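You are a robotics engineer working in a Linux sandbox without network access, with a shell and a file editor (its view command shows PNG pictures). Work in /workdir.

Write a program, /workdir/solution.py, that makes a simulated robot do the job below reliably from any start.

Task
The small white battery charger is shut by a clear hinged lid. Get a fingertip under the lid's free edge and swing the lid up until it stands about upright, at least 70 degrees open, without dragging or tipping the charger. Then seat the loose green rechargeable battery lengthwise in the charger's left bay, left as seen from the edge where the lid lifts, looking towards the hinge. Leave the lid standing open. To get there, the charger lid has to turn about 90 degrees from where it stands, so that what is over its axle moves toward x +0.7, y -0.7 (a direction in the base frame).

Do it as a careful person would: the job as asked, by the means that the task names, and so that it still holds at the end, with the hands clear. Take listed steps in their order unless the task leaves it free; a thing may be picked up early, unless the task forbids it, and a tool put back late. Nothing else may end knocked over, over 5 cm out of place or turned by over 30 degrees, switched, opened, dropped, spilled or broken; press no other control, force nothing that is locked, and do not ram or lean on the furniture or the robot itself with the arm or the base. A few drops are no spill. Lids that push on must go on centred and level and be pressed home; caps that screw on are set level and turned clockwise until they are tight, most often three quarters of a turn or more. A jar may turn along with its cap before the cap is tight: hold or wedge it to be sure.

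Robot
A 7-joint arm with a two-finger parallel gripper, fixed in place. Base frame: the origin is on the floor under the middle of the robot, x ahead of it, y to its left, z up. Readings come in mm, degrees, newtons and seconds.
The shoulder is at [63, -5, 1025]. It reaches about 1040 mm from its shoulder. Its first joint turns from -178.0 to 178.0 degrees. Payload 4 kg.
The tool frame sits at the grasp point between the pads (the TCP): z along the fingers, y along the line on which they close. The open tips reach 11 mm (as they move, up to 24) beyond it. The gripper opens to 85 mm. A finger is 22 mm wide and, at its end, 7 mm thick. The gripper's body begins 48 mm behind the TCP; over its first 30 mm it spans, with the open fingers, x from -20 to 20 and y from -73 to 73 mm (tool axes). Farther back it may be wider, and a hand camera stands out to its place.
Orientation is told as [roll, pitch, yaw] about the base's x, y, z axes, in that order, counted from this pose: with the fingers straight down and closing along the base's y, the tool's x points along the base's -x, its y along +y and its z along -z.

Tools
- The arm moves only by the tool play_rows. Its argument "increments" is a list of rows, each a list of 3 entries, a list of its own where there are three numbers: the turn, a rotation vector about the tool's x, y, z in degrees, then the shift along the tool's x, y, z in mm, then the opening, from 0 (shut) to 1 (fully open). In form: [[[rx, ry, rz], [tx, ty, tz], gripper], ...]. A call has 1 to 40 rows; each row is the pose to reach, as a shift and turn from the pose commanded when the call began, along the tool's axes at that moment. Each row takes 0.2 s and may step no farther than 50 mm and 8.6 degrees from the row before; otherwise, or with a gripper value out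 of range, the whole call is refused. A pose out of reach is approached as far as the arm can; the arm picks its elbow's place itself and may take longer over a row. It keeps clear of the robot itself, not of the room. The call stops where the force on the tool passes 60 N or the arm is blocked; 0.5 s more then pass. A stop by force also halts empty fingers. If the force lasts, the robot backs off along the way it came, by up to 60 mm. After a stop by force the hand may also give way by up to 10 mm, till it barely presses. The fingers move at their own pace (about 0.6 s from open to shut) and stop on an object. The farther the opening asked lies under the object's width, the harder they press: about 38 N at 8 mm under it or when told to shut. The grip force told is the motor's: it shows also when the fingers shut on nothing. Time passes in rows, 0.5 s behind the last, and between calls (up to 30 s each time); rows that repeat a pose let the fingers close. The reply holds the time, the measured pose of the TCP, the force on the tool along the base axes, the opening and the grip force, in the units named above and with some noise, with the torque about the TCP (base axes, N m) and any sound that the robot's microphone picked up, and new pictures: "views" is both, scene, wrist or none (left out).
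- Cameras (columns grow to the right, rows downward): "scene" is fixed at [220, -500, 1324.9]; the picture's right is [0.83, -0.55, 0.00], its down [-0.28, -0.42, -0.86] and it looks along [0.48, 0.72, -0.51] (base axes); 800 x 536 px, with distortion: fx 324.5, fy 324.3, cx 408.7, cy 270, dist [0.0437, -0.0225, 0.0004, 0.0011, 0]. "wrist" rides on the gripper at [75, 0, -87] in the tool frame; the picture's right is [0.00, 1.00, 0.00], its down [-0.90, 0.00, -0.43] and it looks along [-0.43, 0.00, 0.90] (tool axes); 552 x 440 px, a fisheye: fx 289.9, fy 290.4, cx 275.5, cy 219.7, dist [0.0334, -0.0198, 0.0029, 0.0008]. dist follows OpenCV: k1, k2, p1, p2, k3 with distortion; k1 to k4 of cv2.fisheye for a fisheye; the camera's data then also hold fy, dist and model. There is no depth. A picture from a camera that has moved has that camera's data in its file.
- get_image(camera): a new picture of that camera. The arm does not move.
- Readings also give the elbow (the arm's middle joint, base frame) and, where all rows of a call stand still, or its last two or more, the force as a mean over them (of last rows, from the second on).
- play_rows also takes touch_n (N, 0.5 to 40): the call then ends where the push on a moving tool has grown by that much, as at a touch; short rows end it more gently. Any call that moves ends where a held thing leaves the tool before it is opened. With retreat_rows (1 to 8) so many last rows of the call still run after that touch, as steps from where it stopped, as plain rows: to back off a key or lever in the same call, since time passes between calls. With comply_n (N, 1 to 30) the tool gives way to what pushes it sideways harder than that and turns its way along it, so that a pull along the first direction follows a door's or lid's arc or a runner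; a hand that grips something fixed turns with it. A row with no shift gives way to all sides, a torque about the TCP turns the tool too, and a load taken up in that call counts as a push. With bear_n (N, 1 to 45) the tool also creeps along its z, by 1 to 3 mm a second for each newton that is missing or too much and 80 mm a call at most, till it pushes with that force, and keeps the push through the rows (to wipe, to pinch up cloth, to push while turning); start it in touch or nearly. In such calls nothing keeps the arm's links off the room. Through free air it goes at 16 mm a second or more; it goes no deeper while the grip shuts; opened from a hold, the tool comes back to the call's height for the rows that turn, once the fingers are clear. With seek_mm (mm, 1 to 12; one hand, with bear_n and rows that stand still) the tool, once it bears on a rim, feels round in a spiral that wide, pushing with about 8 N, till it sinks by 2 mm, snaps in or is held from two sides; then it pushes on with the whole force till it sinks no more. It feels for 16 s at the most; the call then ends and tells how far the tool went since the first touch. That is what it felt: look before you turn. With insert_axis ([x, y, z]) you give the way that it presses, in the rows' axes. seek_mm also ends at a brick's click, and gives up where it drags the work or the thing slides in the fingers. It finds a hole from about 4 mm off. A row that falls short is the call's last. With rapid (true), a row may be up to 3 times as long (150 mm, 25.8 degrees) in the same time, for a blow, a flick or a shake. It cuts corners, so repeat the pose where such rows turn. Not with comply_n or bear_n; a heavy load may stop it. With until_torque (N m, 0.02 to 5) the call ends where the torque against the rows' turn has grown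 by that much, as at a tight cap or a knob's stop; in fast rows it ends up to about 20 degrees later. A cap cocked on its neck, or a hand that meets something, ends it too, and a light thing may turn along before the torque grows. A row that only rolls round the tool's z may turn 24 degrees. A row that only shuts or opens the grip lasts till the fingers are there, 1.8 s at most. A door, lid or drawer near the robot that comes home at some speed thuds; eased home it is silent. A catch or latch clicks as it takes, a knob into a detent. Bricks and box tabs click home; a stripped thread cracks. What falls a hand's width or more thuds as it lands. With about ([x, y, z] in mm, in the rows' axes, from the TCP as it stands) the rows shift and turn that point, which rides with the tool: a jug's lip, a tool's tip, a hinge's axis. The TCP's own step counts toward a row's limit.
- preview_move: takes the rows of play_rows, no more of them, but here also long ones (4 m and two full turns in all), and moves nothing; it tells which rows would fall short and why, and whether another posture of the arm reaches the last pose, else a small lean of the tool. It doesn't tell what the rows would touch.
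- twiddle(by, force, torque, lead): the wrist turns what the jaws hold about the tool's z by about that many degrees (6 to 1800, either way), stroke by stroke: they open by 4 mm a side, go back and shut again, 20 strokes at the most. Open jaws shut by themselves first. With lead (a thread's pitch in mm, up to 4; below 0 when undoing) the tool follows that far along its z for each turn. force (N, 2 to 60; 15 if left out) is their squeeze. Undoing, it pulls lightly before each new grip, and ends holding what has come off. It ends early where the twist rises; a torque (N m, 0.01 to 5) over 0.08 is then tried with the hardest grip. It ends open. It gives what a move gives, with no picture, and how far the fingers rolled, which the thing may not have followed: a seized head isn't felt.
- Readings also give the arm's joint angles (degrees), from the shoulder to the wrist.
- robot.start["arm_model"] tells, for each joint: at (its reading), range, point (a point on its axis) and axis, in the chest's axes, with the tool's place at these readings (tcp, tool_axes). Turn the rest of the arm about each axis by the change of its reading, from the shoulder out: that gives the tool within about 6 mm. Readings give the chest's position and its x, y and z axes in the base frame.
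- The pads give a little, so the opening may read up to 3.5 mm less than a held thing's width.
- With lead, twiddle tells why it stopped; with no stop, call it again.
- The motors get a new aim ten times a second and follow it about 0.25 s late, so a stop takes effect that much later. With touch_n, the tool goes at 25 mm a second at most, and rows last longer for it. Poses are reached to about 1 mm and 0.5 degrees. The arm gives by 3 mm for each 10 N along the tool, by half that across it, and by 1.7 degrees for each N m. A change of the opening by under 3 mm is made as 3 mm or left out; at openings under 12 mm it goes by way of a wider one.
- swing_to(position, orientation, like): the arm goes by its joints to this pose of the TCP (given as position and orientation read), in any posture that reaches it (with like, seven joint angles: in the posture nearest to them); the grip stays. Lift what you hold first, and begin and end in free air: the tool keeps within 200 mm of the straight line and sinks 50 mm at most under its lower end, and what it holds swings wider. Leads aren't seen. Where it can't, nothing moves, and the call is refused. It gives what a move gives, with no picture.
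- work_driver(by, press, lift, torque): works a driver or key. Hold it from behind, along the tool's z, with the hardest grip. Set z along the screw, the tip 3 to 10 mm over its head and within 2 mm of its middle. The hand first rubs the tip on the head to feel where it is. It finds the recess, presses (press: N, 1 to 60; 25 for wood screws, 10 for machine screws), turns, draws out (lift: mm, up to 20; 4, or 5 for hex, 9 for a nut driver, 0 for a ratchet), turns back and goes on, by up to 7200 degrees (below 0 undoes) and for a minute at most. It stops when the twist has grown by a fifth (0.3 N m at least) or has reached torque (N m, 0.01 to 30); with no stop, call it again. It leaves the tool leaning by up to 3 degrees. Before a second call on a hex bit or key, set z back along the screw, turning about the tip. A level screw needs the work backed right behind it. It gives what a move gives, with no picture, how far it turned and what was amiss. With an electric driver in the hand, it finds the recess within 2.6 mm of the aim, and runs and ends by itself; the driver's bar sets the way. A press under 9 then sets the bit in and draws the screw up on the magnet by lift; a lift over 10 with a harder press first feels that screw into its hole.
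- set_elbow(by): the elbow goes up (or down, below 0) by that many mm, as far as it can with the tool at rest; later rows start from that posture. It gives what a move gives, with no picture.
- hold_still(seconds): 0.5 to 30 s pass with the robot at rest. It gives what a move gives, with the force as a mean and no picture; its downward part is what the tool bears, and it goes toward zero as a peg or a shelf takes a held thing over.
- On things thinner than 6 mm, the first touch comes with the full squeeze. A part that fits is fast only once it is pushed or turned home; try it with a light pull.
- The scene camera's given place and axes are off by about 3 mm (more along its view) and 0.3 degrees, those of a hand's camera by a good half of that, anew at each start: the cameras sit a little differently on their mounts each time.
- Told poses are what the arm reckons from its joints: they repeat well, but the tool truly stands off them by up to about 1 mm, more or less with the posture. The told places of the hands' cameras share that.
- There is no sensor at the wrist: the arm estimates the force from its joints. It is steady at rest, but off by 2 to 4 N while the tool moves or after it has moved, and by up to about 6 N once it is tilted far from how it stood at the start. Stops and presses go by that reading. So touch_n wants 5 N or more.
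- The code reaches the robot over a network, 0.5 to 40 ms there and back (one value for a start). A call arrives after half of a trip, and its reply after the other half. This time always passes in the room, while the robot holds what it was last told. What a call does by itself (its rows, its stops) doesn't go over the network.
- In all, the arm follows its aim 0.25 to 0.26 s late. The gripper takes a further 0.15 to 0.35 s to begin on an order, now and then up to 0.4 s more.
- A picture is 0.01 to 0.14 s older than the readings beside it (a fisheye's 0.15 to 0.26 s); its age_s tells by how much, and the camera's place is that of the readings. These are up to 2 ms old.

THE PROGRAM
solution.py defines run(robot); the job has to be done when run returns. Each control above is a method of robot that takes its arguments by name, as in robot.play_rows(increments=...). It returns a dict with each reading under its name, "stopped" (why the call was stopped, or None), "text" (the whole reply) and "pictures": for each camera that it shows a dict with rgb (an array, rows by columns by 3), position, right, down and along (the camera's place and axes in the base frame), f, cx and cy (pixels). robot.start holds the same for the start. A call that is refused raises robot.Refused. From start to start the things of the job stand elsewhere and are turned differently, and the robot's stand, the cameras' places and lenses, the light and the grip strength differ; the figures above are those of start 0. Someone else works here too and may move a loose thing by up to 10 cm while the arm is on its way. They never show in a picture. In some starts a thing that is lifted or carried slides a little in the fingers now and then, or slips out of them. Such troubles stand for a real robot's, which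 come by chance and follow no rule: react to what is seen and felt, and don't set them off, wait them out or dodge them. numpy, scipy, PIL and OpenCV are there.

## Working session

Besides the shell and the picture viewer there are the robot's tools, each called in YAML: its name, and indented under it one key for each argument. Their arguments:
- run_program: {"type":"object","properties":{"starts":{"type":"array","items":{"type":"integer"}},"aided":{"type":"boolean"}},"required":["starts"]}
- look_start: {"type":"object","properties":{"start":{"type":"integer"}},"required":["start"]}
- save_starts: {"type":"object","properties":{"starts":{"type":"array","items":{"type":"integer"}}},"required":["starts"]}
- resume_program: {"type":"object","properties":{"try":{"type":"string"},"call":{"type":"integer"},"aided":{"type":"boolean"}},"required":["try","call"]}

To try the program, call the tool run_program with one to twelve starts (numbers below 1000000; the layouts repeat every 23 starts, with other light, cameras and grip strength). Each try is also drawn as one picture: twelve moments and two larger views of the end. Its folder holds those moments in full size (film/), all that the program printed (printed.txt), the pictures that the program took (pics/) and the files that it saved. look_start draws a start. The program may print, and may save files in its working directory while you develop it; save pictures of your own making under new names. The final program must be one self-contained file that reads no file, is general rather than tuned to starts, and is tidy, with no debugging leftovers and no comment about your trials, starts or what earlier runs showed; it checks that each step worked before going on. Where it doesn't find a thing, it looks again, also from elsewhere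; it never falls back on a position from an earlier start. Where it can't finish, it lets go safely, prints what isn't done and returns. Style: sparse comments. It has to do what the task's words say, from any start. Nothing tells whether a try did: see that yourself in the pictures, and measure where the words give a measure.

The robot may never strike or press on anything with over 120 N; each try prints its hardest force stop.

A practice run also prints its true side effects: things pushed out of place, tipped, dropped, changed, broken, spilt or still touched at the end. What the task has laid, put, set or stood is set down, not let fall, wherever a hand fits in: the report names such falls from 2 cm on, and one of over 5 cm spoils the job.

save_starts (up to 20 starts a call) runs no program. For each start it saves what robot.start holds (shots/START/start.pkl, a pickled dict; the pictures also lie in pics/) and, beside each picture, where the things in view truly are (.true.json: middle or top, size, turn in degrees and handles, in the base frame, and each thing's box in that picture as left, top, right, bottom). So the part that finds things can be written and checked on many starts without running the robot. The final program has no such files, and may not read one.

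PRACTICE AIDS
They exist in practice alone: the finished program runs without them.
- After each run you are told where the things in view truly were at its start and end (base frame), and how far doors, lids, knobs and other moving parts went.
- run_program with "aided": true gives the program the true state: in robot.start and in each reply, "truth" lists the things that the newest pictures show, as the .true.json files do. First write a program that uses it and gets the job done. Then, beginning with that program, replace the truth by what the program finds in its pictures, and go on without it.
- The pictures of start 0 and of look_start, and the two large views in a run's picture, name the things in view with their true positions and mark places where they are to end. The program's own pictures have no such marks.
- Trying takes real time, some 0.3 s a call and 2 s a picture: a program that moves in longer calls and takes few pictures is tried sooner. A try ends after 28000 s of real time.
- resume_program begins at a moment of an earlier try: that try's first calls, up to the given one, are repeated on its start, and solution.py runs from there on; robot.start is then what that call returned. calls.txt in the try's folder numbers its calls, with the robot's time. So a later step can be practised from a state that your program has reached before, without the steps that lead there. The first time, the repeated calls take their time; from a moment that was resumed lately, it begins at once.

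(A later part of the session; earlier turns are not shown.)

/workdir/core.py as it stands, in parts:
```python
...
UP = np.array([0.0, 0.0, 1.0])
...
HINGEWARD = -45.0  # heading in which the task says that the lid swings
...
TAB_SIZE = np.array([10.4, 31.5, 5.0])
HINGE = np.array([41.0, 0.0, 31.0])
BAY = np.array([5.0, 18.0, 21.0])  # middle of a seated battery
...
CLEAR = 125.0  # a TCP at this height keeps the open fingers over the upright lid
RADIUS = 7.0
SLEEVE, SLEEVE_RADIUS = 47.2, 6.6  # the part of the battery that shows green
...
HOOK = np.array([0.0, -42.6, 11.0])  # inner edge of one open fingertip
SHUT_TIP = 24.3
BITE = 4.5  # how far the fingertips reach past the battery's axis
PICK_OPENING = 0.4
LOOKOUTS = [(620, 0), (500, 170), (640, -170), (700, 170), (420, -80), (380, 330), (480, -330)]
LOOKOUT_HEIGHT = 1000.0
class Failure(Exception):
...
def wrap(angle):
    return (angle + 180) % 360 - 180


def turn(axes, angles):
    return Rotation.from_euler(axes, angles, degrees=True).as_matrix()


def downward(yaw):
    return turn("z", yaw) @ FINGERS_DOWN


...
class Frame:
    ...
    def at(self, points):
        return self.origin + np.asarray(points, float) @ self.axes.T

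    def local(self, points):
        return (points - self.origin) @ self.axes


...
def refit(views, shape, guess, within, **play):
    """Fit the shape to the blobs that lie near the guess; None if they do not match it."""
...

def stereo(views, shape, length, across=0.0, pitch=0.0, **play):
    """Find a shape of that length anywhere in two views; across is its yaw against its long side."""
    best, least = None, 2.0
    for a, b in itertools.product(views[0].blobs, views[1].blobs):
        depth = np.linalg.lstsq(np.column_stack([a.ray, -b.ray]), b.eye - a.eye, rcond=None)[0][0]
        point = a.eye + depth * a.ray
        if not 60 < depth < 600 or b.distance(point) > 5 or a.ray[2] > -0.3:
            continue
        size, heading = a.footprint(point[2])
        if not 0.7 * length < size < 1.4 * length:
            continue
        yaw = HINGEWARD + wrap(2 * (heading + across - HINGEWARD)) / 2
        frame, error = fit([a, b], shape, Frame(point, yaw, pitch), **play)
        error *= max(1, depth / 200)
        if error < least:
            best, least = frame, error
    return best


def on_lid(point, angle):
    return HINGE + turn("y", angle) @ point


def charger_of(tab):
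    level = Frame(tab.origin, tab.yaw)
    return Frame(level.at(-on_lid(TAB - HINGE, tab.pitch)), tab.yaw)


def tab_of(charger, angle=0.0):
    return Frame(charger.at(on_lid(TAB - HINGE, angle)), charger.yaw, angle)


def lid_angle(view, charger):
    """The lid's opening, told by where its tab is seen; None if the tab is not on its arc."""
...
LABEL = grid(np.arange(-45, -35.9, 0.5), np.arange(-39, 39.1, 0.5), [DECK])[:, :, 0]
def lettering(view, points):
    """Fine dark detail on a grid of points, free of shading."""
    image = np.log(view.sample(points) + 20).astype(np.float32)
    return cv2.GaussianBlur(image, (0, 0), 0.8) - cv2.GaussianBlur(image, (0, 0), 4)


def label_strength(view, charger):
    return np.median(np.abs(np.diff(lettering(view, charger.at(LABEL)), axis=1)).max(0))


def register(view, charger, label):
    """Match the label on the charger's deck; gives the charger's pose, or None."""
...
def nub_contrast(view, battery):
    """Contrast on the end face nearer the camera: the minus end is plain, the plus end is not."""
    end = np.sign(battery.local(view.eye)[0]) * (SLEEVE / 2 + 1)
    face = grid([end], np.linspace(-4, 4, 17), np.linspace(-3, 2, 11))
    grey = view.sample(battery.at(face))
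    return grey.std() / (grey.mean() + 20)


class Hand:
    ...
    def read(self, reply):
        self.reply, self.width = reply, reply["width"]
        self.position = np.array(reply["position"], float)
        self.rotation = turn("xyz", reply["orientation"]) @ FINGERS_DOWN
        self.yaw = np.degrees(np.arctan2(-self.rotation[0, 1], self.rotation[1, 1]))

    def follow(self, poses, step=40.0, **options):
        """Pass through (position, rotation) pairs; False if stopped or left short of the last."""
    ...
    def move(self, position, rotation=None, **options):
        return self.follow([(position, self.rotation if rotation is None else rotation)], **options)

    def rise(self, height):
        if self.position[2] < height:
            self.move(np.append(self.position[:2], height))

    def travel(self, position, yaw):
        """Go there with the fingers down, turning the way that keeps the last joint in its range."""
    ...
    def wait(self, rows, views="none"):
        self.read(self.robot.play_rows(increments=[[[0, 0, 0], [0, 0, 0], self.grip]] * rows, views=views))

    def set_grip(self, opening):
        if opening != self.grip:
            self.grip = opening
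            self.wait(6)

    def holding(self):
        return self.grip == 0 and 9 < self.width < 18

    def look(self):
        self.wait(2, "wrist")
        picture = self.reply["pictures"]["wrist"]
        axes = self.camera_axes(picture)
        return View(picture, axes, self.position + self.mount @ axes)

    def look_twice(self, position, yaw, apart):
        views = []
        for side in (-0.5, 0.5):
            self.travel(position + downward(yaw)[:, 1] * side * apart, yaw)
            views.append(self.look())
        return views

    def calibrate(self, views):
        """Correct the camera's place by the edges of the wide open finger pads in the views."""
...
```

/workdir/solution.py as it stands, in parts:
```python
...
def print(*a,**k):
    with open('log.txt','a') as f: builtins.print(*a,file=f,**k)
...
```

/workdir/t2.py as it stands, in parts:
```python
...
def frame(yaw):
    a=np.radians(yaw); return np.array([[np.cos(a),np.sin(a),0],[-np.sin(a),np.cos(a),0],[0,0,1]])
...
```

View /workdir/m.png

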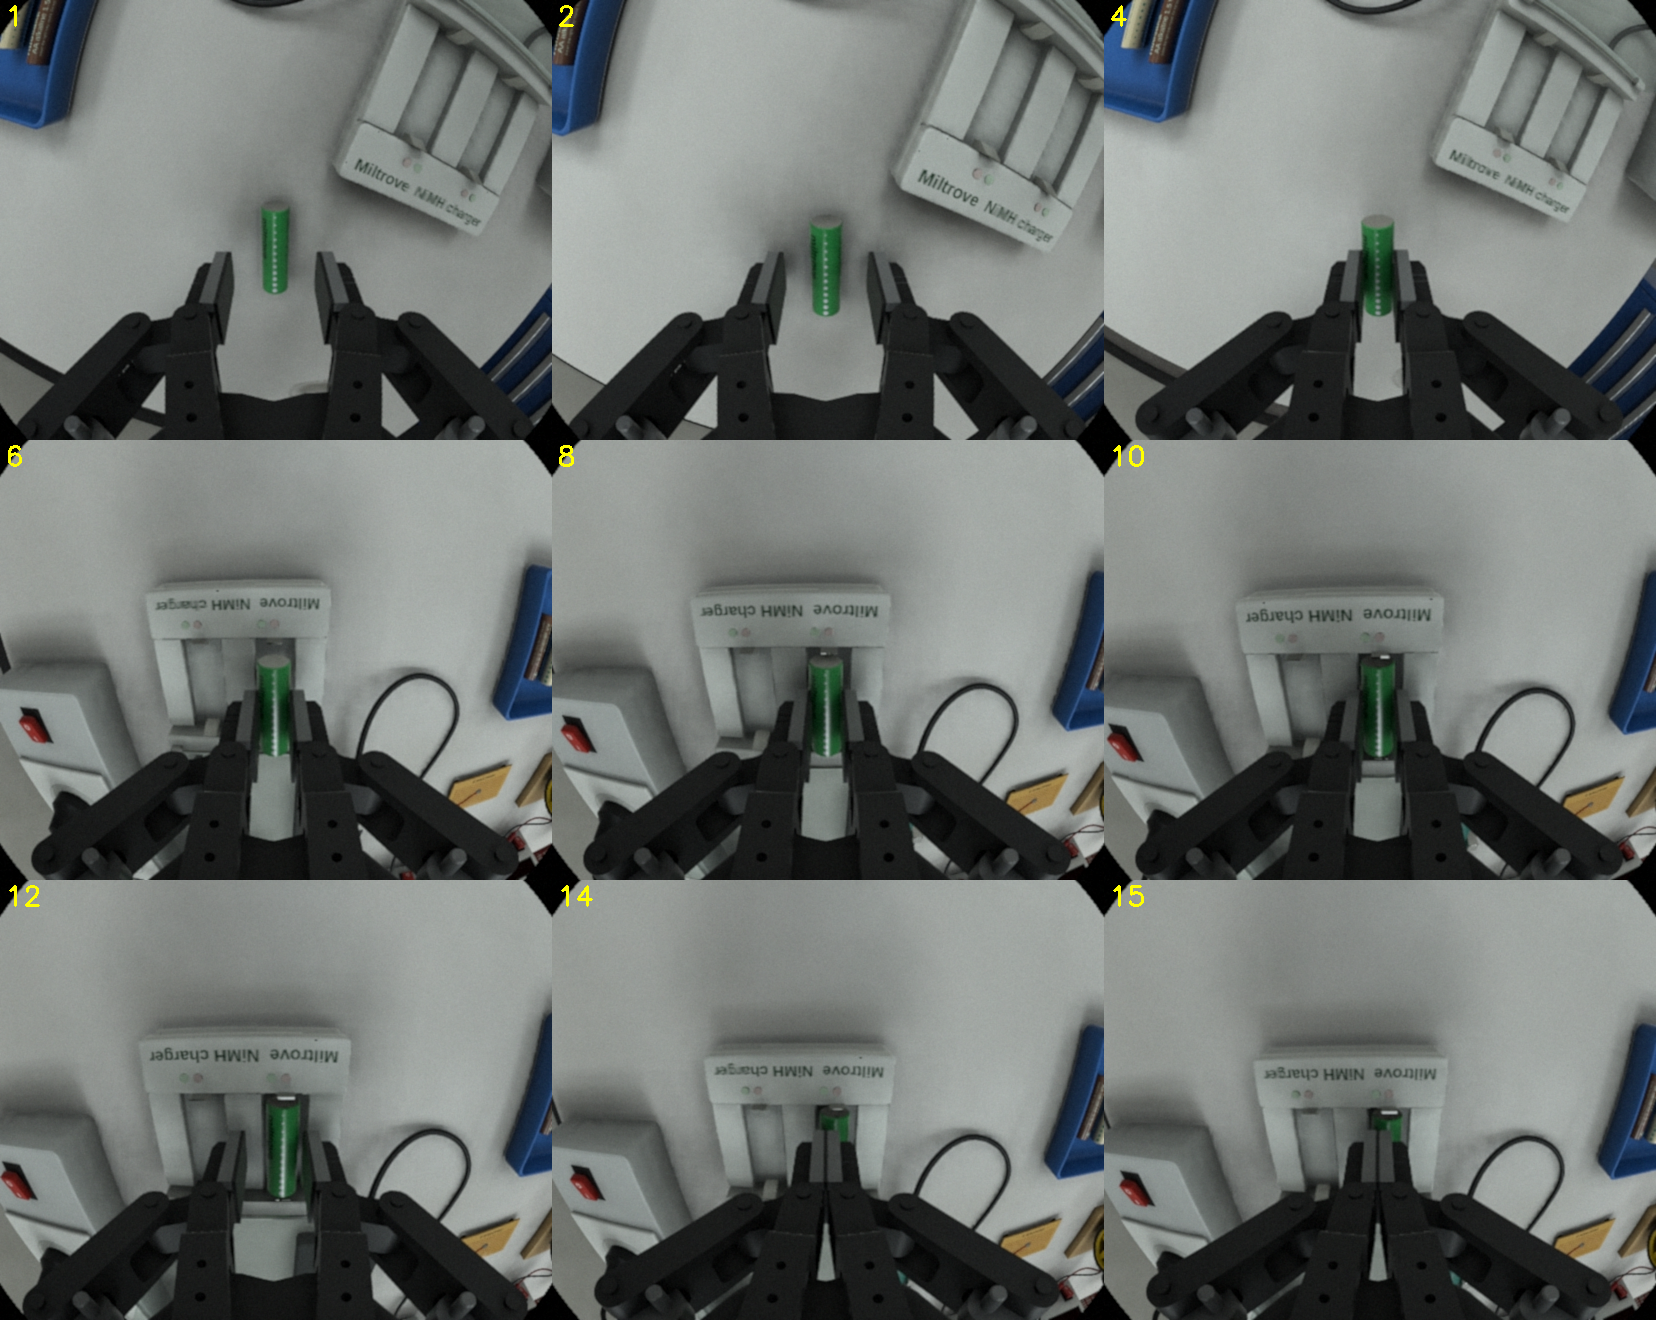

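```bash
cd /workdir; cat >> core.py <<'E'


class Job:
    def __init__(self, robot):
        self.hand = Hand(robot)
        self.charger = self.label = self.battery = None
        self.angle = 0.0
        self.todo = ["open the lid", "seat the battery in the left bay"]

    def height(self, above):
        return self.charger.origin[2] + above

    def search(self, finder):
        """Look over the bench from one place after another until the finder gives a result."""
        for x, y in LOOKOUTS:
            self.hand.rise(LOOKOUT_HEIGHT - 60)
            found = finder(self.hand.look_twice(np.array([x, y, LOOKOUT_HEIGHT]), HINGEWARD, 80))
            if found:
                return found
        return None

    def view_charger(self):
        self.hand.rise(self.height(CLEAR))
        self.hand.set_grip(1.0)
        return self.hand.look_twice(self.charger.at([-15, 0, CLEAR]), self.charger.yaw, 60)

    def find_charger(self):
        """Find the shut charger by its tab, and note its label for finding it again later."""
        def tab_in(views):
            return stereo(views, tab_shape, TAB_SIZE[1], across=90)

        for _ in range(4):
            tab = self.search(tab_in)
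            if tab is None:
                break
            for facing in (0, 180):
                self.charger = charger_of(Frame(tab.origin, tab.yaw + facing))
                views = self.view_charger()
                self.hand.calibrate(views)
                views = self.view_charger()
                near = refit(views, tab_shape, tab_of(self.charger), 25)
                if near is None:
                    break
                self.charger, mirrored = charger_of(near), charger_of(Frame(near.origin, near.yaw + 180))
                if label_strength(views[1], self.charger) > label_strength(views[1], mirrored):
                    self.label = lettering(views[1], self.charger.at(LABEL))
                    return
        raise Failure("the charger was not found")

    def inspect(self):
        """Update the charger's pose and the lid's angle; gives the views."""
        def tab_in(views):
            return stereo(views, tab_shape, TAB_SIZE[1], across=90, pitch=self.angle)

        for _ in range(3):
            views = self.view_charger()
            charger = register(views[1], self.charger, self.label) or register(views[0], self.charger, self.label)
            angles = [lid_angle(view, charger) for view in views] if charger else []
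            angles = [angle for angle in angles if angle is not None]
            if angles:
                self.charger, self.angle = charger, np.mean(angles)
                return views
            tab = self.search(tab_in)
            if tab:
                self.charger = charger_of(Frame(tab.origin, self.charger.yaw + wrap(2 * (tab.yaw - self.charger.yaw)) / 2, self.angle))
        raise Failure("the charger was lost from sight")

    def open_lid(self):
        for lower in (0.0, 0.8, -0.8, 0.0, 0.8):
            if self.angle > 80:
                return
            self.swing_lid(lower)
            self.inspect()
        if self.angle < 75:
            raise Failure(f"the lid stands only {self.angle:.0f} degrees open")

    def swing_lid(self, lower):
        """Hook one tip of the slanted, open hand under the tab and lead it round the hinge."""
        hand, charger, angle = self.hand, self.charger, self.angle
        upright = downward(charger.yaw - 90)
        slanted = charger.axes @ turn("y", -40) @ charger.axes.T @ upright

        def hook(points, **options):
            return hand.follow([(charger.at(point) - slanted @ HOOK, slanted) for point in points], **options)

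        def arc(radius, angles):
            return [on_lid([-radius, 0, -4.4 - lower], each) for each in angles]

        hand.travel(charger.at([-50, 0, CLEAR + 10]), charger.yaw - 90)
        ready = hook([[-75, 0, CLEAR - 25]])
        if ready and angle < 6:
            views = []
            for point in ([-55, -35, 52], [-55, 12, 52], [-43, 0, 36]):
                ready = ready and hook([point], step=20)
                views.append(hand.look())
            tab = refit(views, tab_shape, tab_of(charger, angle), 6)
            ready = ready and tab is not None
            if ready:
                charger = charger_of(tab)
                ready = hook(arc(80, [1]), step=4) and hook(arc(79, [0]) + arc(73.5, range(0, 16, 2)), step=2)
                angle = lid_angle(hand.look(), charger) or 0.0
                ready = ready and angle >= 6
        elif ready:
            ready = hook(arc(95, [angle - 3]), step=15)
        if ready:
            ready = hook(arc(73.5, [angle - 3]) + arc(68, [angle - 3]), step=3)
            ready = ready and hook(arc(68, np.linspace(angle, 100, 20)), step=8)
        tip = charger.local(hand.position + hand.rotation @ HOOK)
        hook([tip + [-12, 0, 0], tip + [-45, 0, 10]], step=10)
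        hand.move(np.append(hand.position[:2], self.height(CLEAR + 40)))
        hand.move(hand.position, upright)

    def find_battery(self):
        """The battery's pose, from a close look where it was last seen or else after a search."""
        def battery_in(views):
            return stereo(views, battery_shape, SLEEVE, pitch_play=5)

        for _ in range(4):
            if self.battery:
                if np.linalg.norm(self.charger.local(self.battery.origin)[:2]) < 60:
                    views = self.inspect()
                else:
                    self.hand.rise(self.height(CLEAR))
                    self.hand.set_grip(1.0)
                    above = np.append(self.battery.origin[:2], self.height(CLEAR))
                    views = self.hand.look_twice(above, self.charger.yaw, 60)
                self.battery = battery_in(views)
                if self.battery:
                    return self.battery
            self.hand.set_grip(1.0)
            self.battery = self.search(battery_in)
        raise Failure("the battery was not found")

    def load_battery(self):
        presses = 0
        for _ in range(12):
            battery = self.find_battery()
            off = self.charger.local(battery.origin) - BAY
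            askew = abs(wrap(2 * (battery.yaw - self.charger.yaw))) / 2
            in_bay = abs(off[0]) < 7 and abs(off[1]) < 5 and off[2] < 9 and askew < 10
            if in_bay and presses and off[2] < 2 and abs(battery.pitch) < 4 and self.pressed_to < 1.5:
                return
            if in_bay and presses < 3:
                self.press()
                presses += 1
                continue
            presses = 0
            cramped = np.linalg.norm((self.charger.local(battery.origin) - HINGE)[:2] / [105, 150]) < 1
            if self.pick(cramped):
                if cramped or not self.insert():
                    self.put_aside()
        raise Failure("the battery would not go into the bay")

    def pick(self, cramped):
        """Grip the battery with its plus end away from the camera, or near the lid as there is room."""
        hand = self.hand

        def watch(above, yaw=None):
            if yaw is not None:
                hand.rise(self.height(CLEAR - 25))
                hand.travel(np.append(self.battery.origin[:2], self.height(CLEAR + 10 * cramped)), yaw)
            yaw = hand.yaw + wrap(2 * (self.battery.yaw - hand.yaw)) / 2
            if not hand.move(self.battery.origin + above * UP, downward(yaw)):
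                return None
            view = hand.look()
            battery = refit([view], battery_shape, self.battery, 8, height_play=0.01)
            if battery:
                self.battery = battery
                return nub_contrast(view, battery)
            return None

        if self.battery.origin[2] < self.height(RADIUS + 3):
            self.battery = Frame(np.append(self.battery.origin[:2], self.height(RADIUS)), self.battery.yaw)
        hand.set_grip(PICK_OPENING)
        yaw = self.charger.yaw + wrap(2 * (self.battery.yaw - self.charger.yaw)) / 2
        if not cramped:
            contrasts = [watch(55, yaw + 180), watch(55, yaw)]
            if None in contrasts:
                return False
            yaw += 180 * (contrasts[0] < contrasts[1])
        if (cramped or abs(wrap(yaw - hand.yaw)) > 90) and watch(55, yaw) is None:
            return False
        if watch(40) is None:
            return False
        grasp = self.battery.origin + (SHUT_TIP - BITE) * UP
        hand.move(grasp, downward(hand.yaw + wrap(2 * (self.battery.yaw - hand.yaw)) / 2), step=4, touch_n=8)
        if hand.position[2] < grasp[2] + BITE:
            hand.set_grip(0.0)
        if hand.holding():
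            return True
        hand.set_grip(PICK_OPENING)
        return False

    def held_battery(self, view):
        guess = Frame(self.hand.position - (SHUT_TIP - BITE) * UP, self.hand.yaw)
        return refit([view], battery_shape, guess, 25, height_play=1.0, pitch_play=3)

    def carry(self, point):
        """Take the held battery, low over the bench, to a point of the charger's frame."""
        hand = self.hand
        self.battery = Frame(hand.position, hand.yaw)
        for _ in range(3):
            hand.rise(self.charger.at(point)[2] - 1)
            arrived = hand.holding() and hand.travel(self.charger.at(point), self.charger.yaw)
            self.battery = Frame(hand.position, hand.yaw)
            if arrived or not hand.holding():
                break
        return arrived and hand.holding()

    def insert(self):
        """Lay the held battery into the bay; False if it is still held but cannot be laid in."""
        hand = self.hand
        if not self.carry([-80, BAY[1], 58]):
            return False
        battery = self.held_battery(hand.look())
        if battery is None:
            return False
        offset = battery.origin - hand.position
        if np.linalg.norm(offset[:2]) > 10 or abs(battery.pitch) > 10 or offset[2] < -SHUT_TIP - 2:
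            return False
        spot = (BAY + [0.5, 0, 0]) * [1, 1, 0] - offset * [1, 1, 0] @ self.charger.axes
        if not self.carry(spot + 58 * UP):
            return False
        view = hand.look()
        charger = register(view, self.charger, self.label)
        if charger is None:
            return False
        self.charger = charger
        hand.move(charger.at(spot + 54 * UP), downward(charger.yaw), step=3)
        hand.move(charger.at(spot + (22.7 + SHUT_TIP) * UP), downward(charger.yaw), step=2, touch_n=8)
        self.release()
        return True

    def release(self):
        hand = self.hand
        hand.set_grip(0.27)
        hand.move(hand.position + 15 * UP, step=5)
        self.battery = Frame(hand.position, hand.yaw)

    def put_aside(self):
        """Lay the held battery on the bench in front of the charger, to take it anew."""
        hand = self.hand
        if hand.holding():
            self.carry([-130, BAY[1], 58])
        if hand.holding():
            self.set_down()

    def set_down(self):
        hand = self.hand
        hand.move(np.append(hand.position[:2], self.height(RADIUS + SHUT_TIP - BITE)), step=3, touch_n=6)
        self.release()

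    def press(self):
        """Push the battery home with the shut fingertips, and note how high its top then stands."""
        hand, top = self.hand, BAY + (RADIUS + SHUT_TIP) * UP
        hand.set_grip(0.0)
        hand.move(self.charger.at(top + 12 * UP), downward(self.charger.yaw), step=20)
        hand.move(self.charger.at(top - 6 * UP), downward(self.charger.yaw), step=1.5, touch_n=12)
        self.pressed_to = self.charger.local(hand.position)[2] - top[2]
        hand.move(hand.position + 15 * UP, step=5)

    def work(self):
        hand = self.hand
        hand.read(hand.robot.swing_to(position=[*LOOKOUTS[0], LOOKOUT_HEIGHT], orientation=[0, 0, HINGEWARD],
                                      like=[0, 35, 0, 65, 0, 80, 135]))
        hand.wait(5)
        self.find_charger()
        self.open_lid()
        self.todo.pop(0)
        self.load_battery()
        self.todo = ["leave the lid standing open"]
        self.open_lid()
        self.todo = []

    def withdraw(self):
        if self.charger:
            if self.hand.holding():
                self.set_down()
            self.hand.rise(self.height(CLEAR + 80))


def run(robot):
    job = Job(robot)
    try:
        job.work()
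    except (Failure, robot.Refused) as trouble:
        print(f"Stopped: {trouble}. Not done: {'; '.join(job.todo)}.")
    else:
        print(f"Done: the battery is seated and the lid stands {job.angle:.0f} degrees open.")
    job.withdraw()
E
cat > devtail.py <<'E'


# ---- development wrapper ----
import pickle, traceback, sys
np.set_printoptions(suppress=True, linewidth=250, precision=1)
_f = open('log.txt', 'w'); _S = []; _T = {}; _J = []
def _log(*a): print(*a, file=_f, flush=True)
def _truth():
    out = ''
    l = _T.get('charger lid'); b = _T.get('rechargeable battery')
    if l:
        C = Frame(np.r_[(np.array(l['pivot']) - 41 * np.array([1, -1, 0]) / 2 ** .5)[:2], 740], -45)
        out += f" lid {l['now']} piv {l['pivot'][:2]}"
        if b: out += f" bat {C.local(np.array(b['centre']))} yaw {b['yaw']} tilt {b['tilt']}"
    return out
_read = Hand.read
def _rd(self, reply):
    _read(self, reply)
    for t in reply.get('truth') or []: _T[t['name']] = t
    names = [f.name for f in traceback.extract_stack()[:-1] if f.name not in ('_w', '<module>', 'run', 'work', 'follow', '_run')][-3:]
    j = _J[0] if _J else None
    loc = j.charger.local(self.position) if j and j.charger else self.position
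    pic = reply.get('pictures') and 'wrist' in reply['pictures']
    if pic: _S.append(dict(pictures={'wrist': reply['pictures']['wrist']}, truth=reply.get('truth', []), pose=(self.position, self.rotation, self.width), mount=getattr(self, 'mount', None), charger=j and j.charger and (j.charger.origin, j.charger.yaw)))
    _log(f"{reply['time_s']:.0f}", '.'.join(names), loc, f"y{self.yaw:.1f} w{self.width} F", reply['contact_force'], reply.get('stopped') or '', reply.get('heard') or '', f"PIC{len(_S)-1}" + _truth() if pic else '')
Hand.read = _rd
def _show(r):
    j = _J[0] if _J else None
    if isinstance(r, Frame): return f"{r.origin} loc {j.charger.local(r.origin) if j and j.charger else ''} yaw {r.yaw:.1f} pitch {r.pitch:.1f}"
    return r if not isinstance(r, list) else ''
def _wrapf(owner, name):
    f = owner[name] if isinstance(owner, dict) else getattr(owner, name)
    def _w(*a, **k):
        r = f(*a, **k); _log('   =>', name, (_show(r[0]), round(r[1], 2)) if isinstance(r, tuple) else _show(r)); return r
    if isinstance(owner, dict): owner[name] = _w
    else: setattr(owner, name, _w)
for _n in ('fit', 'register', 'lid_angle', 'nub_contrast'): _wrapf(globals(), _n)
for _n in ('pick', 'insert', 'carry'): _wrapf(Job, _n)
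_init = Job.__init__
def _in(self, robot): _init(self, robot); _J.append(self)
Job.__init__ = _in
_run = run
def run(robot):
    try: _run(robot)
    except Exception: _log(traceback.format_exc()); print('CRASH')
    pickle.dump(_S, open('shots.pkl', 'wb'))
E
cat > mk.sh <<'E'
cat core.py devtail.py > solution.py; python -c "import ast;ast.parse(open('solution.py').read())"
E
sh mk.sh
```

```text
(no output)
```

run_program:
  starts: [100]
  aided: true

```text
start 100: the program ran to its end; ended at 162 s after 81 calls; force stops 0; side effects: none; picture: runs/011_start100/film.png
truly, at the start (base frame, mm): charger lid middle [650.0, -162.0, 772.0], turned to -0.0 degrees (shut 0.0, open 105.0); rechargeable battery middle [512.0, 49.0, 747.0], turned -111.0 degrees; first charger bay top [663.0, -150.0, 754.0], turned -135.0 degrees; long socket rail switch middle [570.0, -273.0, 784.0], turned to 12.0 degrees (shut -12.0, open 12.0); battery charger middle [647.0, -159.0, 754.0], turned -135.0 degrees; charger cord middle [658.0, -281.0, 793.0]; charger plug middle [624.0, -327.0, 791.0], turned -135.0 degrees; soldering iron middle [806.0, -226.0, 776.0], turned -45.0 degrees; alkaline battery middle [779.0, -6.0, 751.0], turned -45.0 degrees; alkaline battery middle [802.0, 8.0, 751.0], turned -45.0 degrees; iron cord middle [819.0, -147.0, 748.0]; fan plug middle [689.0, -392.0, 791.0], turned -135.0 degrees; iron rest middle [807.0, -227.0, 761.0], turned -135.0 degrees; blue battery tray middle [817.0, 32.0, 751.0], turned -135.0 degrees; fan switch middle [763.0, -319.0, 755.0], turned to -12.0 degrees (shut -12.0, open 12.0); fan cord middle [738.0, -392.0, 811.0]
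truly, at the end (base frame, mm): charger lid middle [680.0, -192.0, 808.0], turned to 96.5 degrees (shut 0.0, open 105.0); rechargeable battery middle [664.0, -151.0, 761.0], turned -45.0 degrees; first charger bay top [664.0, -150.0, 754.0], turned -135.0 degrees; battery charger middle [647.0, -159.0, 754.0], turned -135.0 degrees; charger cord middle [658.0, -281.0, 793.0]; soldering iron middle [806.0, -226.0, 776.0], turned -45.0 degrees; long socket rail switch middle [570.0, -273.0, 784.0], turned to 12.0 degrees (shut -12.0, open 12.0); charger plug middle [624.0, -327.0, 791.0], turned -135.0 degrees; iron cord middle [819.0, -147.0, 748.0]; alkaline battery middle [779.0, -6.0, 751.0], turned -45.0 degrees; iron rest middle [807.0, -227.0, 761.0], turned -135.0 degrees; alkaline battery middle [802.0, 8.0, 751.0], turned -45.0 degrees; fan rotor middle [796.0, -346.0, 820.0], turned to -0.0 degrees (shut 0.0, open 360.0); fan switch middle [763.0, -319.0, 755.0], turned to -12.0 degrees (shut -12.0, open 12.0); fume fan middle [796.0, -349.0, 805.0], turned -170.0 degrees; blue battery tray middle [817.0, 32.0, 751.0], turned -135.0 degrees
truly, parts that move: charger lid turns from 0 (shut) to 105 (open) degrees: -0 at the start, -0 to 96.5 on the way, 96.5 at the end; long socket rail switch turns from -12 (shut) to 12 (open) degrees: 12 at the start, 12 to 12 on the way, 12 at the end; fan switch turns from -12 (shut) to 12 (open) degrees: -12 at the start, -12 to -12 on the way, -12 at the end; test wheel turns from 0 (shut) to 360 (open) degrees: -0 at the start, -0 to -0 on the way, -0 at the end; fan rotor turns from 0 (shut) to 360 (open) degrees: -0 at the start, -0 to -0 on the way, -0 at the end; sprung charger contact slides from 0 (shut) to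 3 (open) mm: -0 at the start, -0 to 1.2 on the way, -0 at the end; temperature dial turns from 0 (shut) to 270 (open) degrees: 0 at the start, 0 to 0 on the way, 0 at the end
Done: the battery is seated and the lid stands 96 degrees open.
```

```bash
cd /workdir; cut -c1-200 runs/011_start100/log.txt
```

```text
0 _in.__init__.__init__ [ 535.1  -95.7 1012.5] y-0.0 w85.2 F [0.0, 0.0, 0.0]   PIC0 lid -0.0 piv [676.0, -188.0] bat [-242.5   51.6    7. ] yaw -111.0 tilt 0
15 _run_module_as_main._run_code [ 620.     0.5 1000.2] y-45.2 w85.2 F [-0.2, -0.1, 0.4]   
17 _run_module_as_main._run_code.wait [ 620.1    0.3 1000.2] y-45.2 w85.2 F [-0.1, -0.1, 0.3]   
18 search.look_twice.travel [591.2 -28.8 999. ] y-44.6 w85.2 F [0.9, 1.1, 0.4]   
19 look_twice.look.wait [591.2 -28.7 999.2] y-44.6 w85.2 F [1.0, 1.1, 0.4]   PIC1 lid -0.0 piv [676.0, -188.0] bat [-242.5   51.6    7. ] yaw -111.0 tilt 0
21 search.look_twice.travel [ 648.8   28.2 1000. ] y-45.2 w85.2 F [0.2, -0.1, 0.0]   
22 look_twice.look.wait [ 648.8   28.1 1000.2] y-45.2 w85.2 F [0.2, -0.2, 0.0]   PIC2 lid -0.0 piv [676.0, -188.0] bat [-242.5   51.6    7. ] yaw -111.0 tilt 0
   => fit ('[ 624.8 -139.9  770. ] loc  yaw -44.9 pitch -0.0', np.float64(0.22))
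24 view_charger.look_twice.travel [-15.5 -30.1 125. ] y-45.1 w85.2 F [1.5, 1.1, 1.6]   
25 look_twice.look.wait [-15.4 -30.  125. ] y-45.1 w85.2 F [1.4, 1.2, 1.7]   PIC3 lid -0.0 piv [676.0, -188.0] bat [-242.5   51.6    7. ] yaw -111.0 tilt 0
27 view_charger.look_twice.travel [-15.2  30.4 124.9] y-44.7 w85.2 F [-0.7, -0.7, -0.3]   
28 look_twice.look.wait [-15.2  30.3 125. ] y-44.7 w85.2 F [-0.7, -0.7, -0.4]   PIC4 lid -0.0 piv [676.0, -188.0] bat [-242.5   51.6    7. ] yaw -111.0 tilt 0
29 view_charger.look_twice.travel [-14.6 -30.1 124.6] y-44.7 w85.2 F [0.7, 0.1, -0.7]   
30 look_twice.look.wait [-14.7 -30.2 124.5] y-44.7 w85.2 F [0.7, 0.0, -0.6]   PIC5 lid -0.0 piv [676.0, -188.0] bat [-242.5   51.6    7. ] yaw -111.0 tilt 0
32 view_charger.look_twice.travel [-15.   29.9 125.5] y-45.2 w85.2 F [0.5, 0.1, 0.1]   
32 look_twice.look.wait [-15.1  30.1 125.3] y-45.2 w85.2 F [0.5, 0.3, 0.1]   PIC6 lid -0.0 piv [676.0, -188.0] bat [-242.5   51.6    7. ] yaw -111.0 tilt 0
   => fit ('[ 626.  -138.2  773.6] loc [-29.8   2.1  36.4] yaw -45.3 pitch -0.0', np.float64(0.23))
36 open_lid.swing_lid.travel [-49.4  -0.5 135.5] y-135.1 w85.2 F [1.4, 1.7, -1.6]   
39 open_lid.swing_lid.hook [-50.    0.4 135. ] y-135.0 w85.2 F [1.9, 1.0, -0.8]   
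41 open_lid.swing_lid.hook [-29.  -35.   87.9] y-135.6 w85.2 F [2.4, 0.7, -0.7]   
42 swing_lid.look.wait [-29.  -35.   87.9] y-135.6 w85.2 F [2.4, 0.8, -0.7]   PIC7 lid -0.0 piv [676.0, -188.0] bat [-242.5   51.6    7. ] yaw -111.0 tilt 0
43 open_lid.swing_lid.hook [-29.4  12.2  88. ] y-135.3 w85.2 F [2.2, 0.3, -1.2]   
44 swing_lid.look.wait [-29.5  12.2  88.1] y-135.3 w85.2 F [2.2, 0.3, -1.3]   PIC8 lid -0.0 piv [676.0, -188.0] bat [-242.5   51.6    7. ] yaw -111.0 tilt 0
46 open_lid.swing_lid.hook [-17.6   0.1  71.4] y-135.4 w85.2 F [1.9, 0.1, -1.1]   
47 swing_lid.look.wait [-17.6   0.1  71.4] y-135.4 w85.2 F [1.9, 0.1, -1.1]   PIC9 lid -0.0 piv [676.0, -188.0] bat [-242.5   51.6    7. ] yaw -111.0 tilt 0
   => fit ('[ 626.8 -138.8  772.3] loc [-28.4   0.2  31.4] yaw -45.1 pitch -0.0', np.float64(0.34))
48 open_lid.swing_lid.hook [-12.8   0.   62.5] y-134.9 w85.2 F [2.9, 1.0, -0.2]   
53 open_lid.swing_lid.hook [-4.8 -0.1 79.5] y-135.7 w85.2 F [2.9, 2.1, -2.6]   
54 swing_lid.look.wait [-4.8 -0.2 79.3] y-135.8 w85.2 F [2.9, 2.1, -2.5]   PIC10 lid 12.7 piv [676.0, -188.0] bat [-242.5   51.6    7. ] yaw -111.0 tilt 0
   => lid_angle 12.5
56 open_lid.swing_lid.hook [ 0.2  0.3 72.3] y-135.2 w85.2 F [1.6, 1.1, -1.2]   
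61 open_lid.swing_lid.hook [ 74.5   0.9 133. ] y-135.3 w85.2 F [2.6, 0.3, 0.2]   
64 open_lid.swing_lid.hook [ 29.9   0.8 143.1] y-135.8 w85.2 F [2.6, 0.4, -1.5]   
65 open_lid.swing_lid.move [ 30.1   0.5 165.3] y-135.8 w85.2 F [1.5, 0.5, -1.3]   
67 open_lid.swing_lid.move [ 29.6   0.9 165.9] y-135.2 w85.2 F [0.4, 1.6, 0.3]   
71 view_charger.look_twice.travel [-15.1 -29.8 124.8] y-45.5 w85.2 F [0.3, 0.5, 1.0]   
72 look_twice.look.wait [-15.1 -29.7 124.5] y-45.5 w85.2 F [0.3, 0.5, 0.9]   PIC11 lid 96.5 piv [676.0, -188.0] bat [-242.5   51.6    7. ] yaw -111.0 tilt 0
73 view_charger.look_twice.travel [-15.4  29.5 125.4] y-45.0 w85.2 F [0.6, 0.3, -0.1]   
74 look_twice.look.wait [-15.3  29.4 125.4] y-45.0 w85.2 F [0.5, 0.3, -0.1]   PIC12 lid 96.5 piv [676.0, -188.0] bat [-242.5   51.6    7. ] yaw -111.0 tilt 0
   => register [ 647.2 -159.4  740.9] loc [0.6 0.2 0. ] yaw -45.4 pitch 0.0
   => lid_angle 95.5
   => lid_angle 96.5
76 search.rise.move [-15.7  29.1 198.9] y-45.0 w85.2 F [0.7, -0.6, 0.0]   
78 search.look_twice.travel [-131.8   52.9  259.9] y-45.0 w85.2 F [-0.2, 0.7, -0.3]   
78 look_twice.look.wait [-131.7   53.   259.7] y-45.0 w85.2 F [-0.2, 0.7, -0.3]   PIC13 lid 96.5 piv [676.0, -188.0] bat [-242.5   51.6    7. ] yaw -111.0 tilt 0
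80 search.look_twice.travel [-133.   133.   258.8] y-45.0 w85.2 F [0.6, 1.8, 1.1]   
81 look_twice.look.wait [-133.   132.9  259. ] y-45.0 w85.2 F [0.6, 1.8, 1.1]   PIC14 lid 96.5 piv [676.0, -188.0] bat [-242.5   51.6    7. ] yaw -111.0 tilt 0
   => fit ('[512.4  50.6 747.6] loc [-244.1   51.6    6.7] yaw -111.7 pitch 2.1', np.float64(0.25))
   => fit ('[ 701.  -224.   808.7] loc [83.8 -7.1 67.8] yaw -90.1 pitch 33.5', np.float64(1.31))
83 find_battery.look_twice.travel [-244.7   22.3  125.3] y-45.4 w85.2 F [-0.1, 0.0, 0.5]   
84 look_twice.look.wait [-244.6   22.3  125.2] y-45.4 w85.2 F [-0.1, 0.0, 0.5]   PIC15 lid 96.5 piv [676.0, -188.0] bat [-242.5   51.6    7. ] yaw -111.0 tilt 0
86 find_battery.look_twice.travel [-243.9   81.4  124.9] y-45.4 w85.2 F [-0.1, 0.6, 0.9]   
86 look_twice.look.wait [-243.9   81.5  125. ] y-45.4 w85.2 F [0.0, 0.6, 1.0]   PIC16 lid 96.5 piv [676.0, -188.0] bat [-242.5   51.6    7. ] yaw -111.0 tilt 0
   => fit ('[512.   50.2 747.8] loc [-244.1   51.     6.9] yaw -110.5 pitch 2.6', np.float64(0.24))
89 pick.set_grip.wait [-243.9   81.4  125. ] y-45.4 w34.4 F [0.0, 0.6, 1.0]   
97 pick.watch.travel [-243.6   50.7  125.2] y69.4 w34.4 F [0.3, 1.6, 1.0]   
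98 pick.watch.move [-244.3   50.4   61.7] y69.5 w34.4 F [0.2, -0.3, -0.5]   
99 watch.look.wait [-244.3   50.5   61.8] y69.5 w34.4 F [0.1, -0.3, -0.5]   PIC17 lid 96.5 piv [676.0, -188.0] bat [-242.5   51.6    7. ] yaw -111.0 tilt 0
   => fit ('[512.3  49.7 747.9] loc [-243.6   50.9    7. ] yaw -111.2 pitch -0.0', np.float64(0.32))
   => nub_contrast 0.14413334
101 watch.rise.move [-244.1   51.   100. ] y69.5 w34.4 F [0.5, 0.9, 0.3]   
107 pick.watch.travel [-244.3   51.4  124.9] y-110.7 w34.4 F [0.1, 1.5, -0.4]   
109 pick.watch.move [-243.2   50.7   61.8] y-111.1 w34.4 F [0.2, 1.1, 0.5]   
110 watch.look.wait [-243.2   50.7   61.9] y-111.1 w34.4 F [0.1, 1.1, 0.5]   PIC18 lid 96.5 piv [676.0, -188.0] bat [-242.5   51.6    7. ] yaw -111.0 tilt 0
   => fit ('[512.5  49.7 747.9] loc [-243.4   51.     7. ] yaw -110.9 pitch 0.0', np.float64(0.46))
   => nub_contrast 0.019606384
111 pick.watch.move [-243.7   51.1   47.3] y-110.6 w34.4 F [0.0, 1.3, 0.3]   
112 watch.look.wait [-243.7   51.1   47.3] y-110.6 w34.4 F [0.0, 1.3, 0.2]   PIC19 lid 96.5 piv [676.0, -188.0] bat [-242.5   51.6    7. ] yaw -111.0 tilt 0
   => fit ('[512.7  50.  747.9] loc [-243.5   51.3    7. ] yaw -111.1 pitch 0.0', np.float64(0.38))
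   => nub_contrast 0.02000652
114 load_battery.pick.move [-243.4   51.1   27. ] y-111.1 w34.4 F [0.6, 1.6, 0.7]   
117 pick.set_grip.wait [-243.4   51.1   27. ] y-111.1 w13.9 F [0.6, 1.7, 0.7]   
   => pick True
118 carry.rise.move [-243.7   50.9   56.6] y-111.1 w13.9 F [-0.6, 1.5, 0.0]   
121 insert.carry.travel [-80.   17.3  57.9] y-45.9 w13.9 F [-0.1, 0.1, 0.6]   
   => carry True
122 insert.look.wait [-79.9  17.3  58. ] y-45.9 w13.9 F [-0.2, 0.0, 0.5]   PIC20 lid 96.5 piv [676.0, -188.0] bat [-79.2  18.4  38. ] yaw -46.0 tilt 3
   => fit ('[604.  -90.4 778.6] loc [-79.5  17.7  37.7] yaw -45.6 pitch 1.6', np.float64(0.53))
124 insert.carry.travel [ 4.8 18.2 57.8] y-44.8 w13.9 F [0.5, 1.6, 0.2]   
   => carry True
125 insert.look.wait [ 4.8 18.2 57.8] y-44.9 w13.9 F [0.5, 1.6, 0.2]   PIC21 lid 96.5 piv [676.0, -188.0] bat [ 5.6 18.4 38. ] yaw -45.0 tilt 3
   => register [ 647.4 -159.5  740.9] loc [0.2 0.  0. ] yaw -45.3 pitch 0.0
126 load_battery.insert.move [ 5.7 17.2 54.5] y-45.2 w13.9 F [0.6, 1.0, 0.1]   
128 load_battery.insert.move [ 4.5 17.7 47.1] y-45.6 w13.9 F [0.1, 0.4, 1.4]   
130 release.set_grip.wait [ 4.7 17.9 46.4] y-45.6 w22.9 F [0.3, 1.0, 1.0]   
132 insert.release.move [ 4.8 17.7 61.5] y-45.6 w22.9 F [0.2, 1.1, -0.2]   
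   => insert True
134 view_charger.rise.move [  4.5  17.6 125.2] y-45.6 w22.9 F [0.2, 1.6, -1.1]   
136 view_charger.set_grip.wait [  4.5  17.6 125.1] y-45.6 w85.2 F [0.2, 1.6, -1.1]   
138 view_charger.look_twice.travel [-14.9 -29.7 124.9] y-45.2 w85.2 F [0.5, 1.7, 0.6]   
139 look_twice.look.wait [-14.9 -29.7 124.8] y-45.2 w85.2 F [0.5, 1.8, 0.6]   PIC22 lid 96.5 piv [676.0, -189.0] bat [ 5.6 18.4 26. ] yaw -45.0 tilt 11
140 view_charger.look_twice.travel [-15.1  30.2 125.6] y-45.2 w85.2 F [-0.2, 0.1, 0.5]   
141 look_twice.look.wait [-15.   30.2 125.8] y-45.2 w85.2 F [-0.2, 0.1, 0.5]   PIC23 lid 96.5 piv [676.0, -189.0] bat [ 5.6 18.4 26. ] yaw -45.0 tilt 11
   => register [ 647.3 -159.5  740.9] loc [-0.1 -0.   0. ] yaw -45.3 pitch 0.0
   => lid_angle 96.5
   => lid_angle 96.0
   => fit ('[ 664.6 -151.5  766.3] loc [ 6.5 17.9 25.3] yaw -45.2 pitch 10.5', np.float64(0.39))
   => fit ('[ 686.5 -201.2  836.7] loc [57.2 -1.4 95.7] yaw 85.3 pitch -25.8', np.float64(2.71))
144 press.set_grip.wait [-15.   30.1 125.7] y-45.2 w0.0 F [-0.2, 0.1, 0.5]   
145 load_battery.press.move [ 5.1 17.7 64.4] y-45.2 w0.0 F [0.1, 0.8, 0.8]   
149 load_battery.press.move [ 5.2 18.3 50.8] y-45.7 w0.0 F [-2.0, 1.5, 8.0]   
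151 load_battery.press.move [ 5.3 18.2 60.7] y-45.7 w0.0 F [-0.1, 0.7, -1.1]   
152 view_charger.rise.move [  5.2  18.7 125.4] y-45.7 w0.0 F [0.2, 0.5, -0.6]   
155 view_charger.set_grip.wait [  5.2  18.7 125.2] y-45.7 w85.2 F [0.2, 0.5, -0.6]   
157 view_charger.look_twice.travel [-14.2 -30.5 125.5] y-45.1 w85.2 F [0.6, 0.5, -0.5]   
158 look_twice.look.wait [-14.2 -30.5 125.4] y-45.1 w85.2 F [0.6, 0.5, -0.5]   PIC24 lid 96.5 piv [676.0, -189.0] bat [ 5.6 18.4 21. ] yaw -45.0 tilt 1
159 view_charger.look_twice.travel [-16.1  29.8 124.7] y-45.6 w85.2 F [-0.4, 0.0, 0.6]   
160 look_twice.look.wait [-16.   29.9 124.9] y-45.6 w85.2 F [-0.4, 0.0, 0.6]   PIC25 lid 96.5 piv [676.0, -189.0] bat [ 5.6 18.4 21. ] yaw -45.0 tilt 1
   => register [ 647.2 -159.5  740.9] loc [-0.1 -0.1  0. ] yaw -45.6 pitch 0.0
   => lid_angle 96.0
   => lid_angle 96.5
   => fit ('[ 663.7 -150.1  763. ] loc [ 4.8 18.4 22. ] yaw -45.4 pitch -2.6', np.float64(0.43))
   => fit ('[ 690.7 -199.9  835.3] loc [59.4  2.8 94.4] yaw 6.4 pitch 24.2', np.float64(3.12))
162 withdraw.rise.move [-15.2  29.9 205. ] y-45.6 w85.2 F [0.1, 0.3, -0.9]   
```

View /workdir/runs/011_start100/film.png

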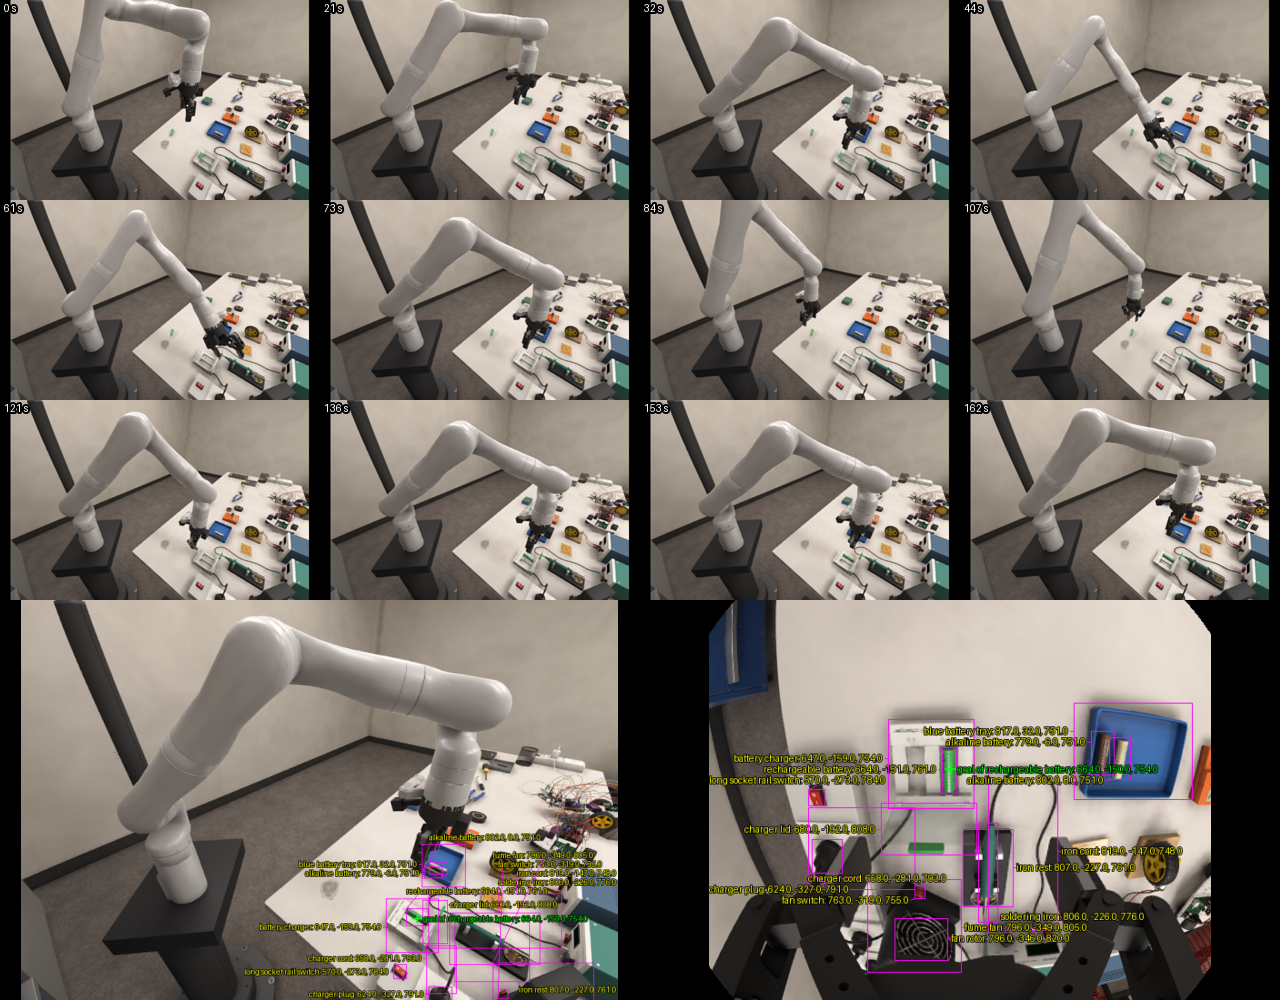

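```bash
cd /workdir; python - <<'E'
s=open('core.py').read()
s=s.replace('''def stereo(views, shape, length, across=0.0, pitch=0.0, **play):''','''def stereo(views, shape, length, across=0.0, pitch=0.0, heights=(0, np.inf), **play):''')
s=s.replace('''        if not 0.7 * length < size < 1.4 * length:
            continue''','''        if not 0.7 * length < size < 1.4 * length or not heights[0] < point[2] < heights[1]:
            continue''')
s=s.replace('''return stereo(views, battery_shape, SLEEVE, pitch_play=5)''','''return stereo(views, battery_shape, SLEEVE, heights=(self.height(-10), self.height(50)), pitch_play=5)''')
open('core.py','w').write(s)
E
sh mk.sh
cat > summ.py <<'E'
import sys,glob,re
for d in sorted(glob.glob(f'runs/{sys.argv[1]}_*')):
    L=open(d+'/log.txt').read().splitlines()
    pics=[l for l in L if 'PIC' in l]
    lid=[re.search(r'lid (\S+) piv (\[.*?\])',l).groups() for l in pics if ' lid ' in l]
    first=[re.search(r'lid (\S+)',l).group(1) for l in pics if 'swing_lid' in l and ' lid ' in l]
    ev=[l.strip()[3:] for l in L if re.match(r'   => (pick|insert|carry)',l)]
    print(d[5:],L[-1].split()[0],'lid',first,lid[0][1] if lid else '',lid[-1] if lid else '',re.search(r'bat .*',pics[-1]).group(0) if ' bat ' in pics[-1] else '',''.join(e[0]+e.split()[1][0]+' ' for e in ev))
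    for l in L:
        m=re.search(r'F \[.*?\] (.*?)(PIC|$)',l)
        if m and m.group(1).strip(): print('      ',l[:230])
        if 'Traceback' in l or 'Error' in l: print('      ',l)
E
```

```text
(no output)
```

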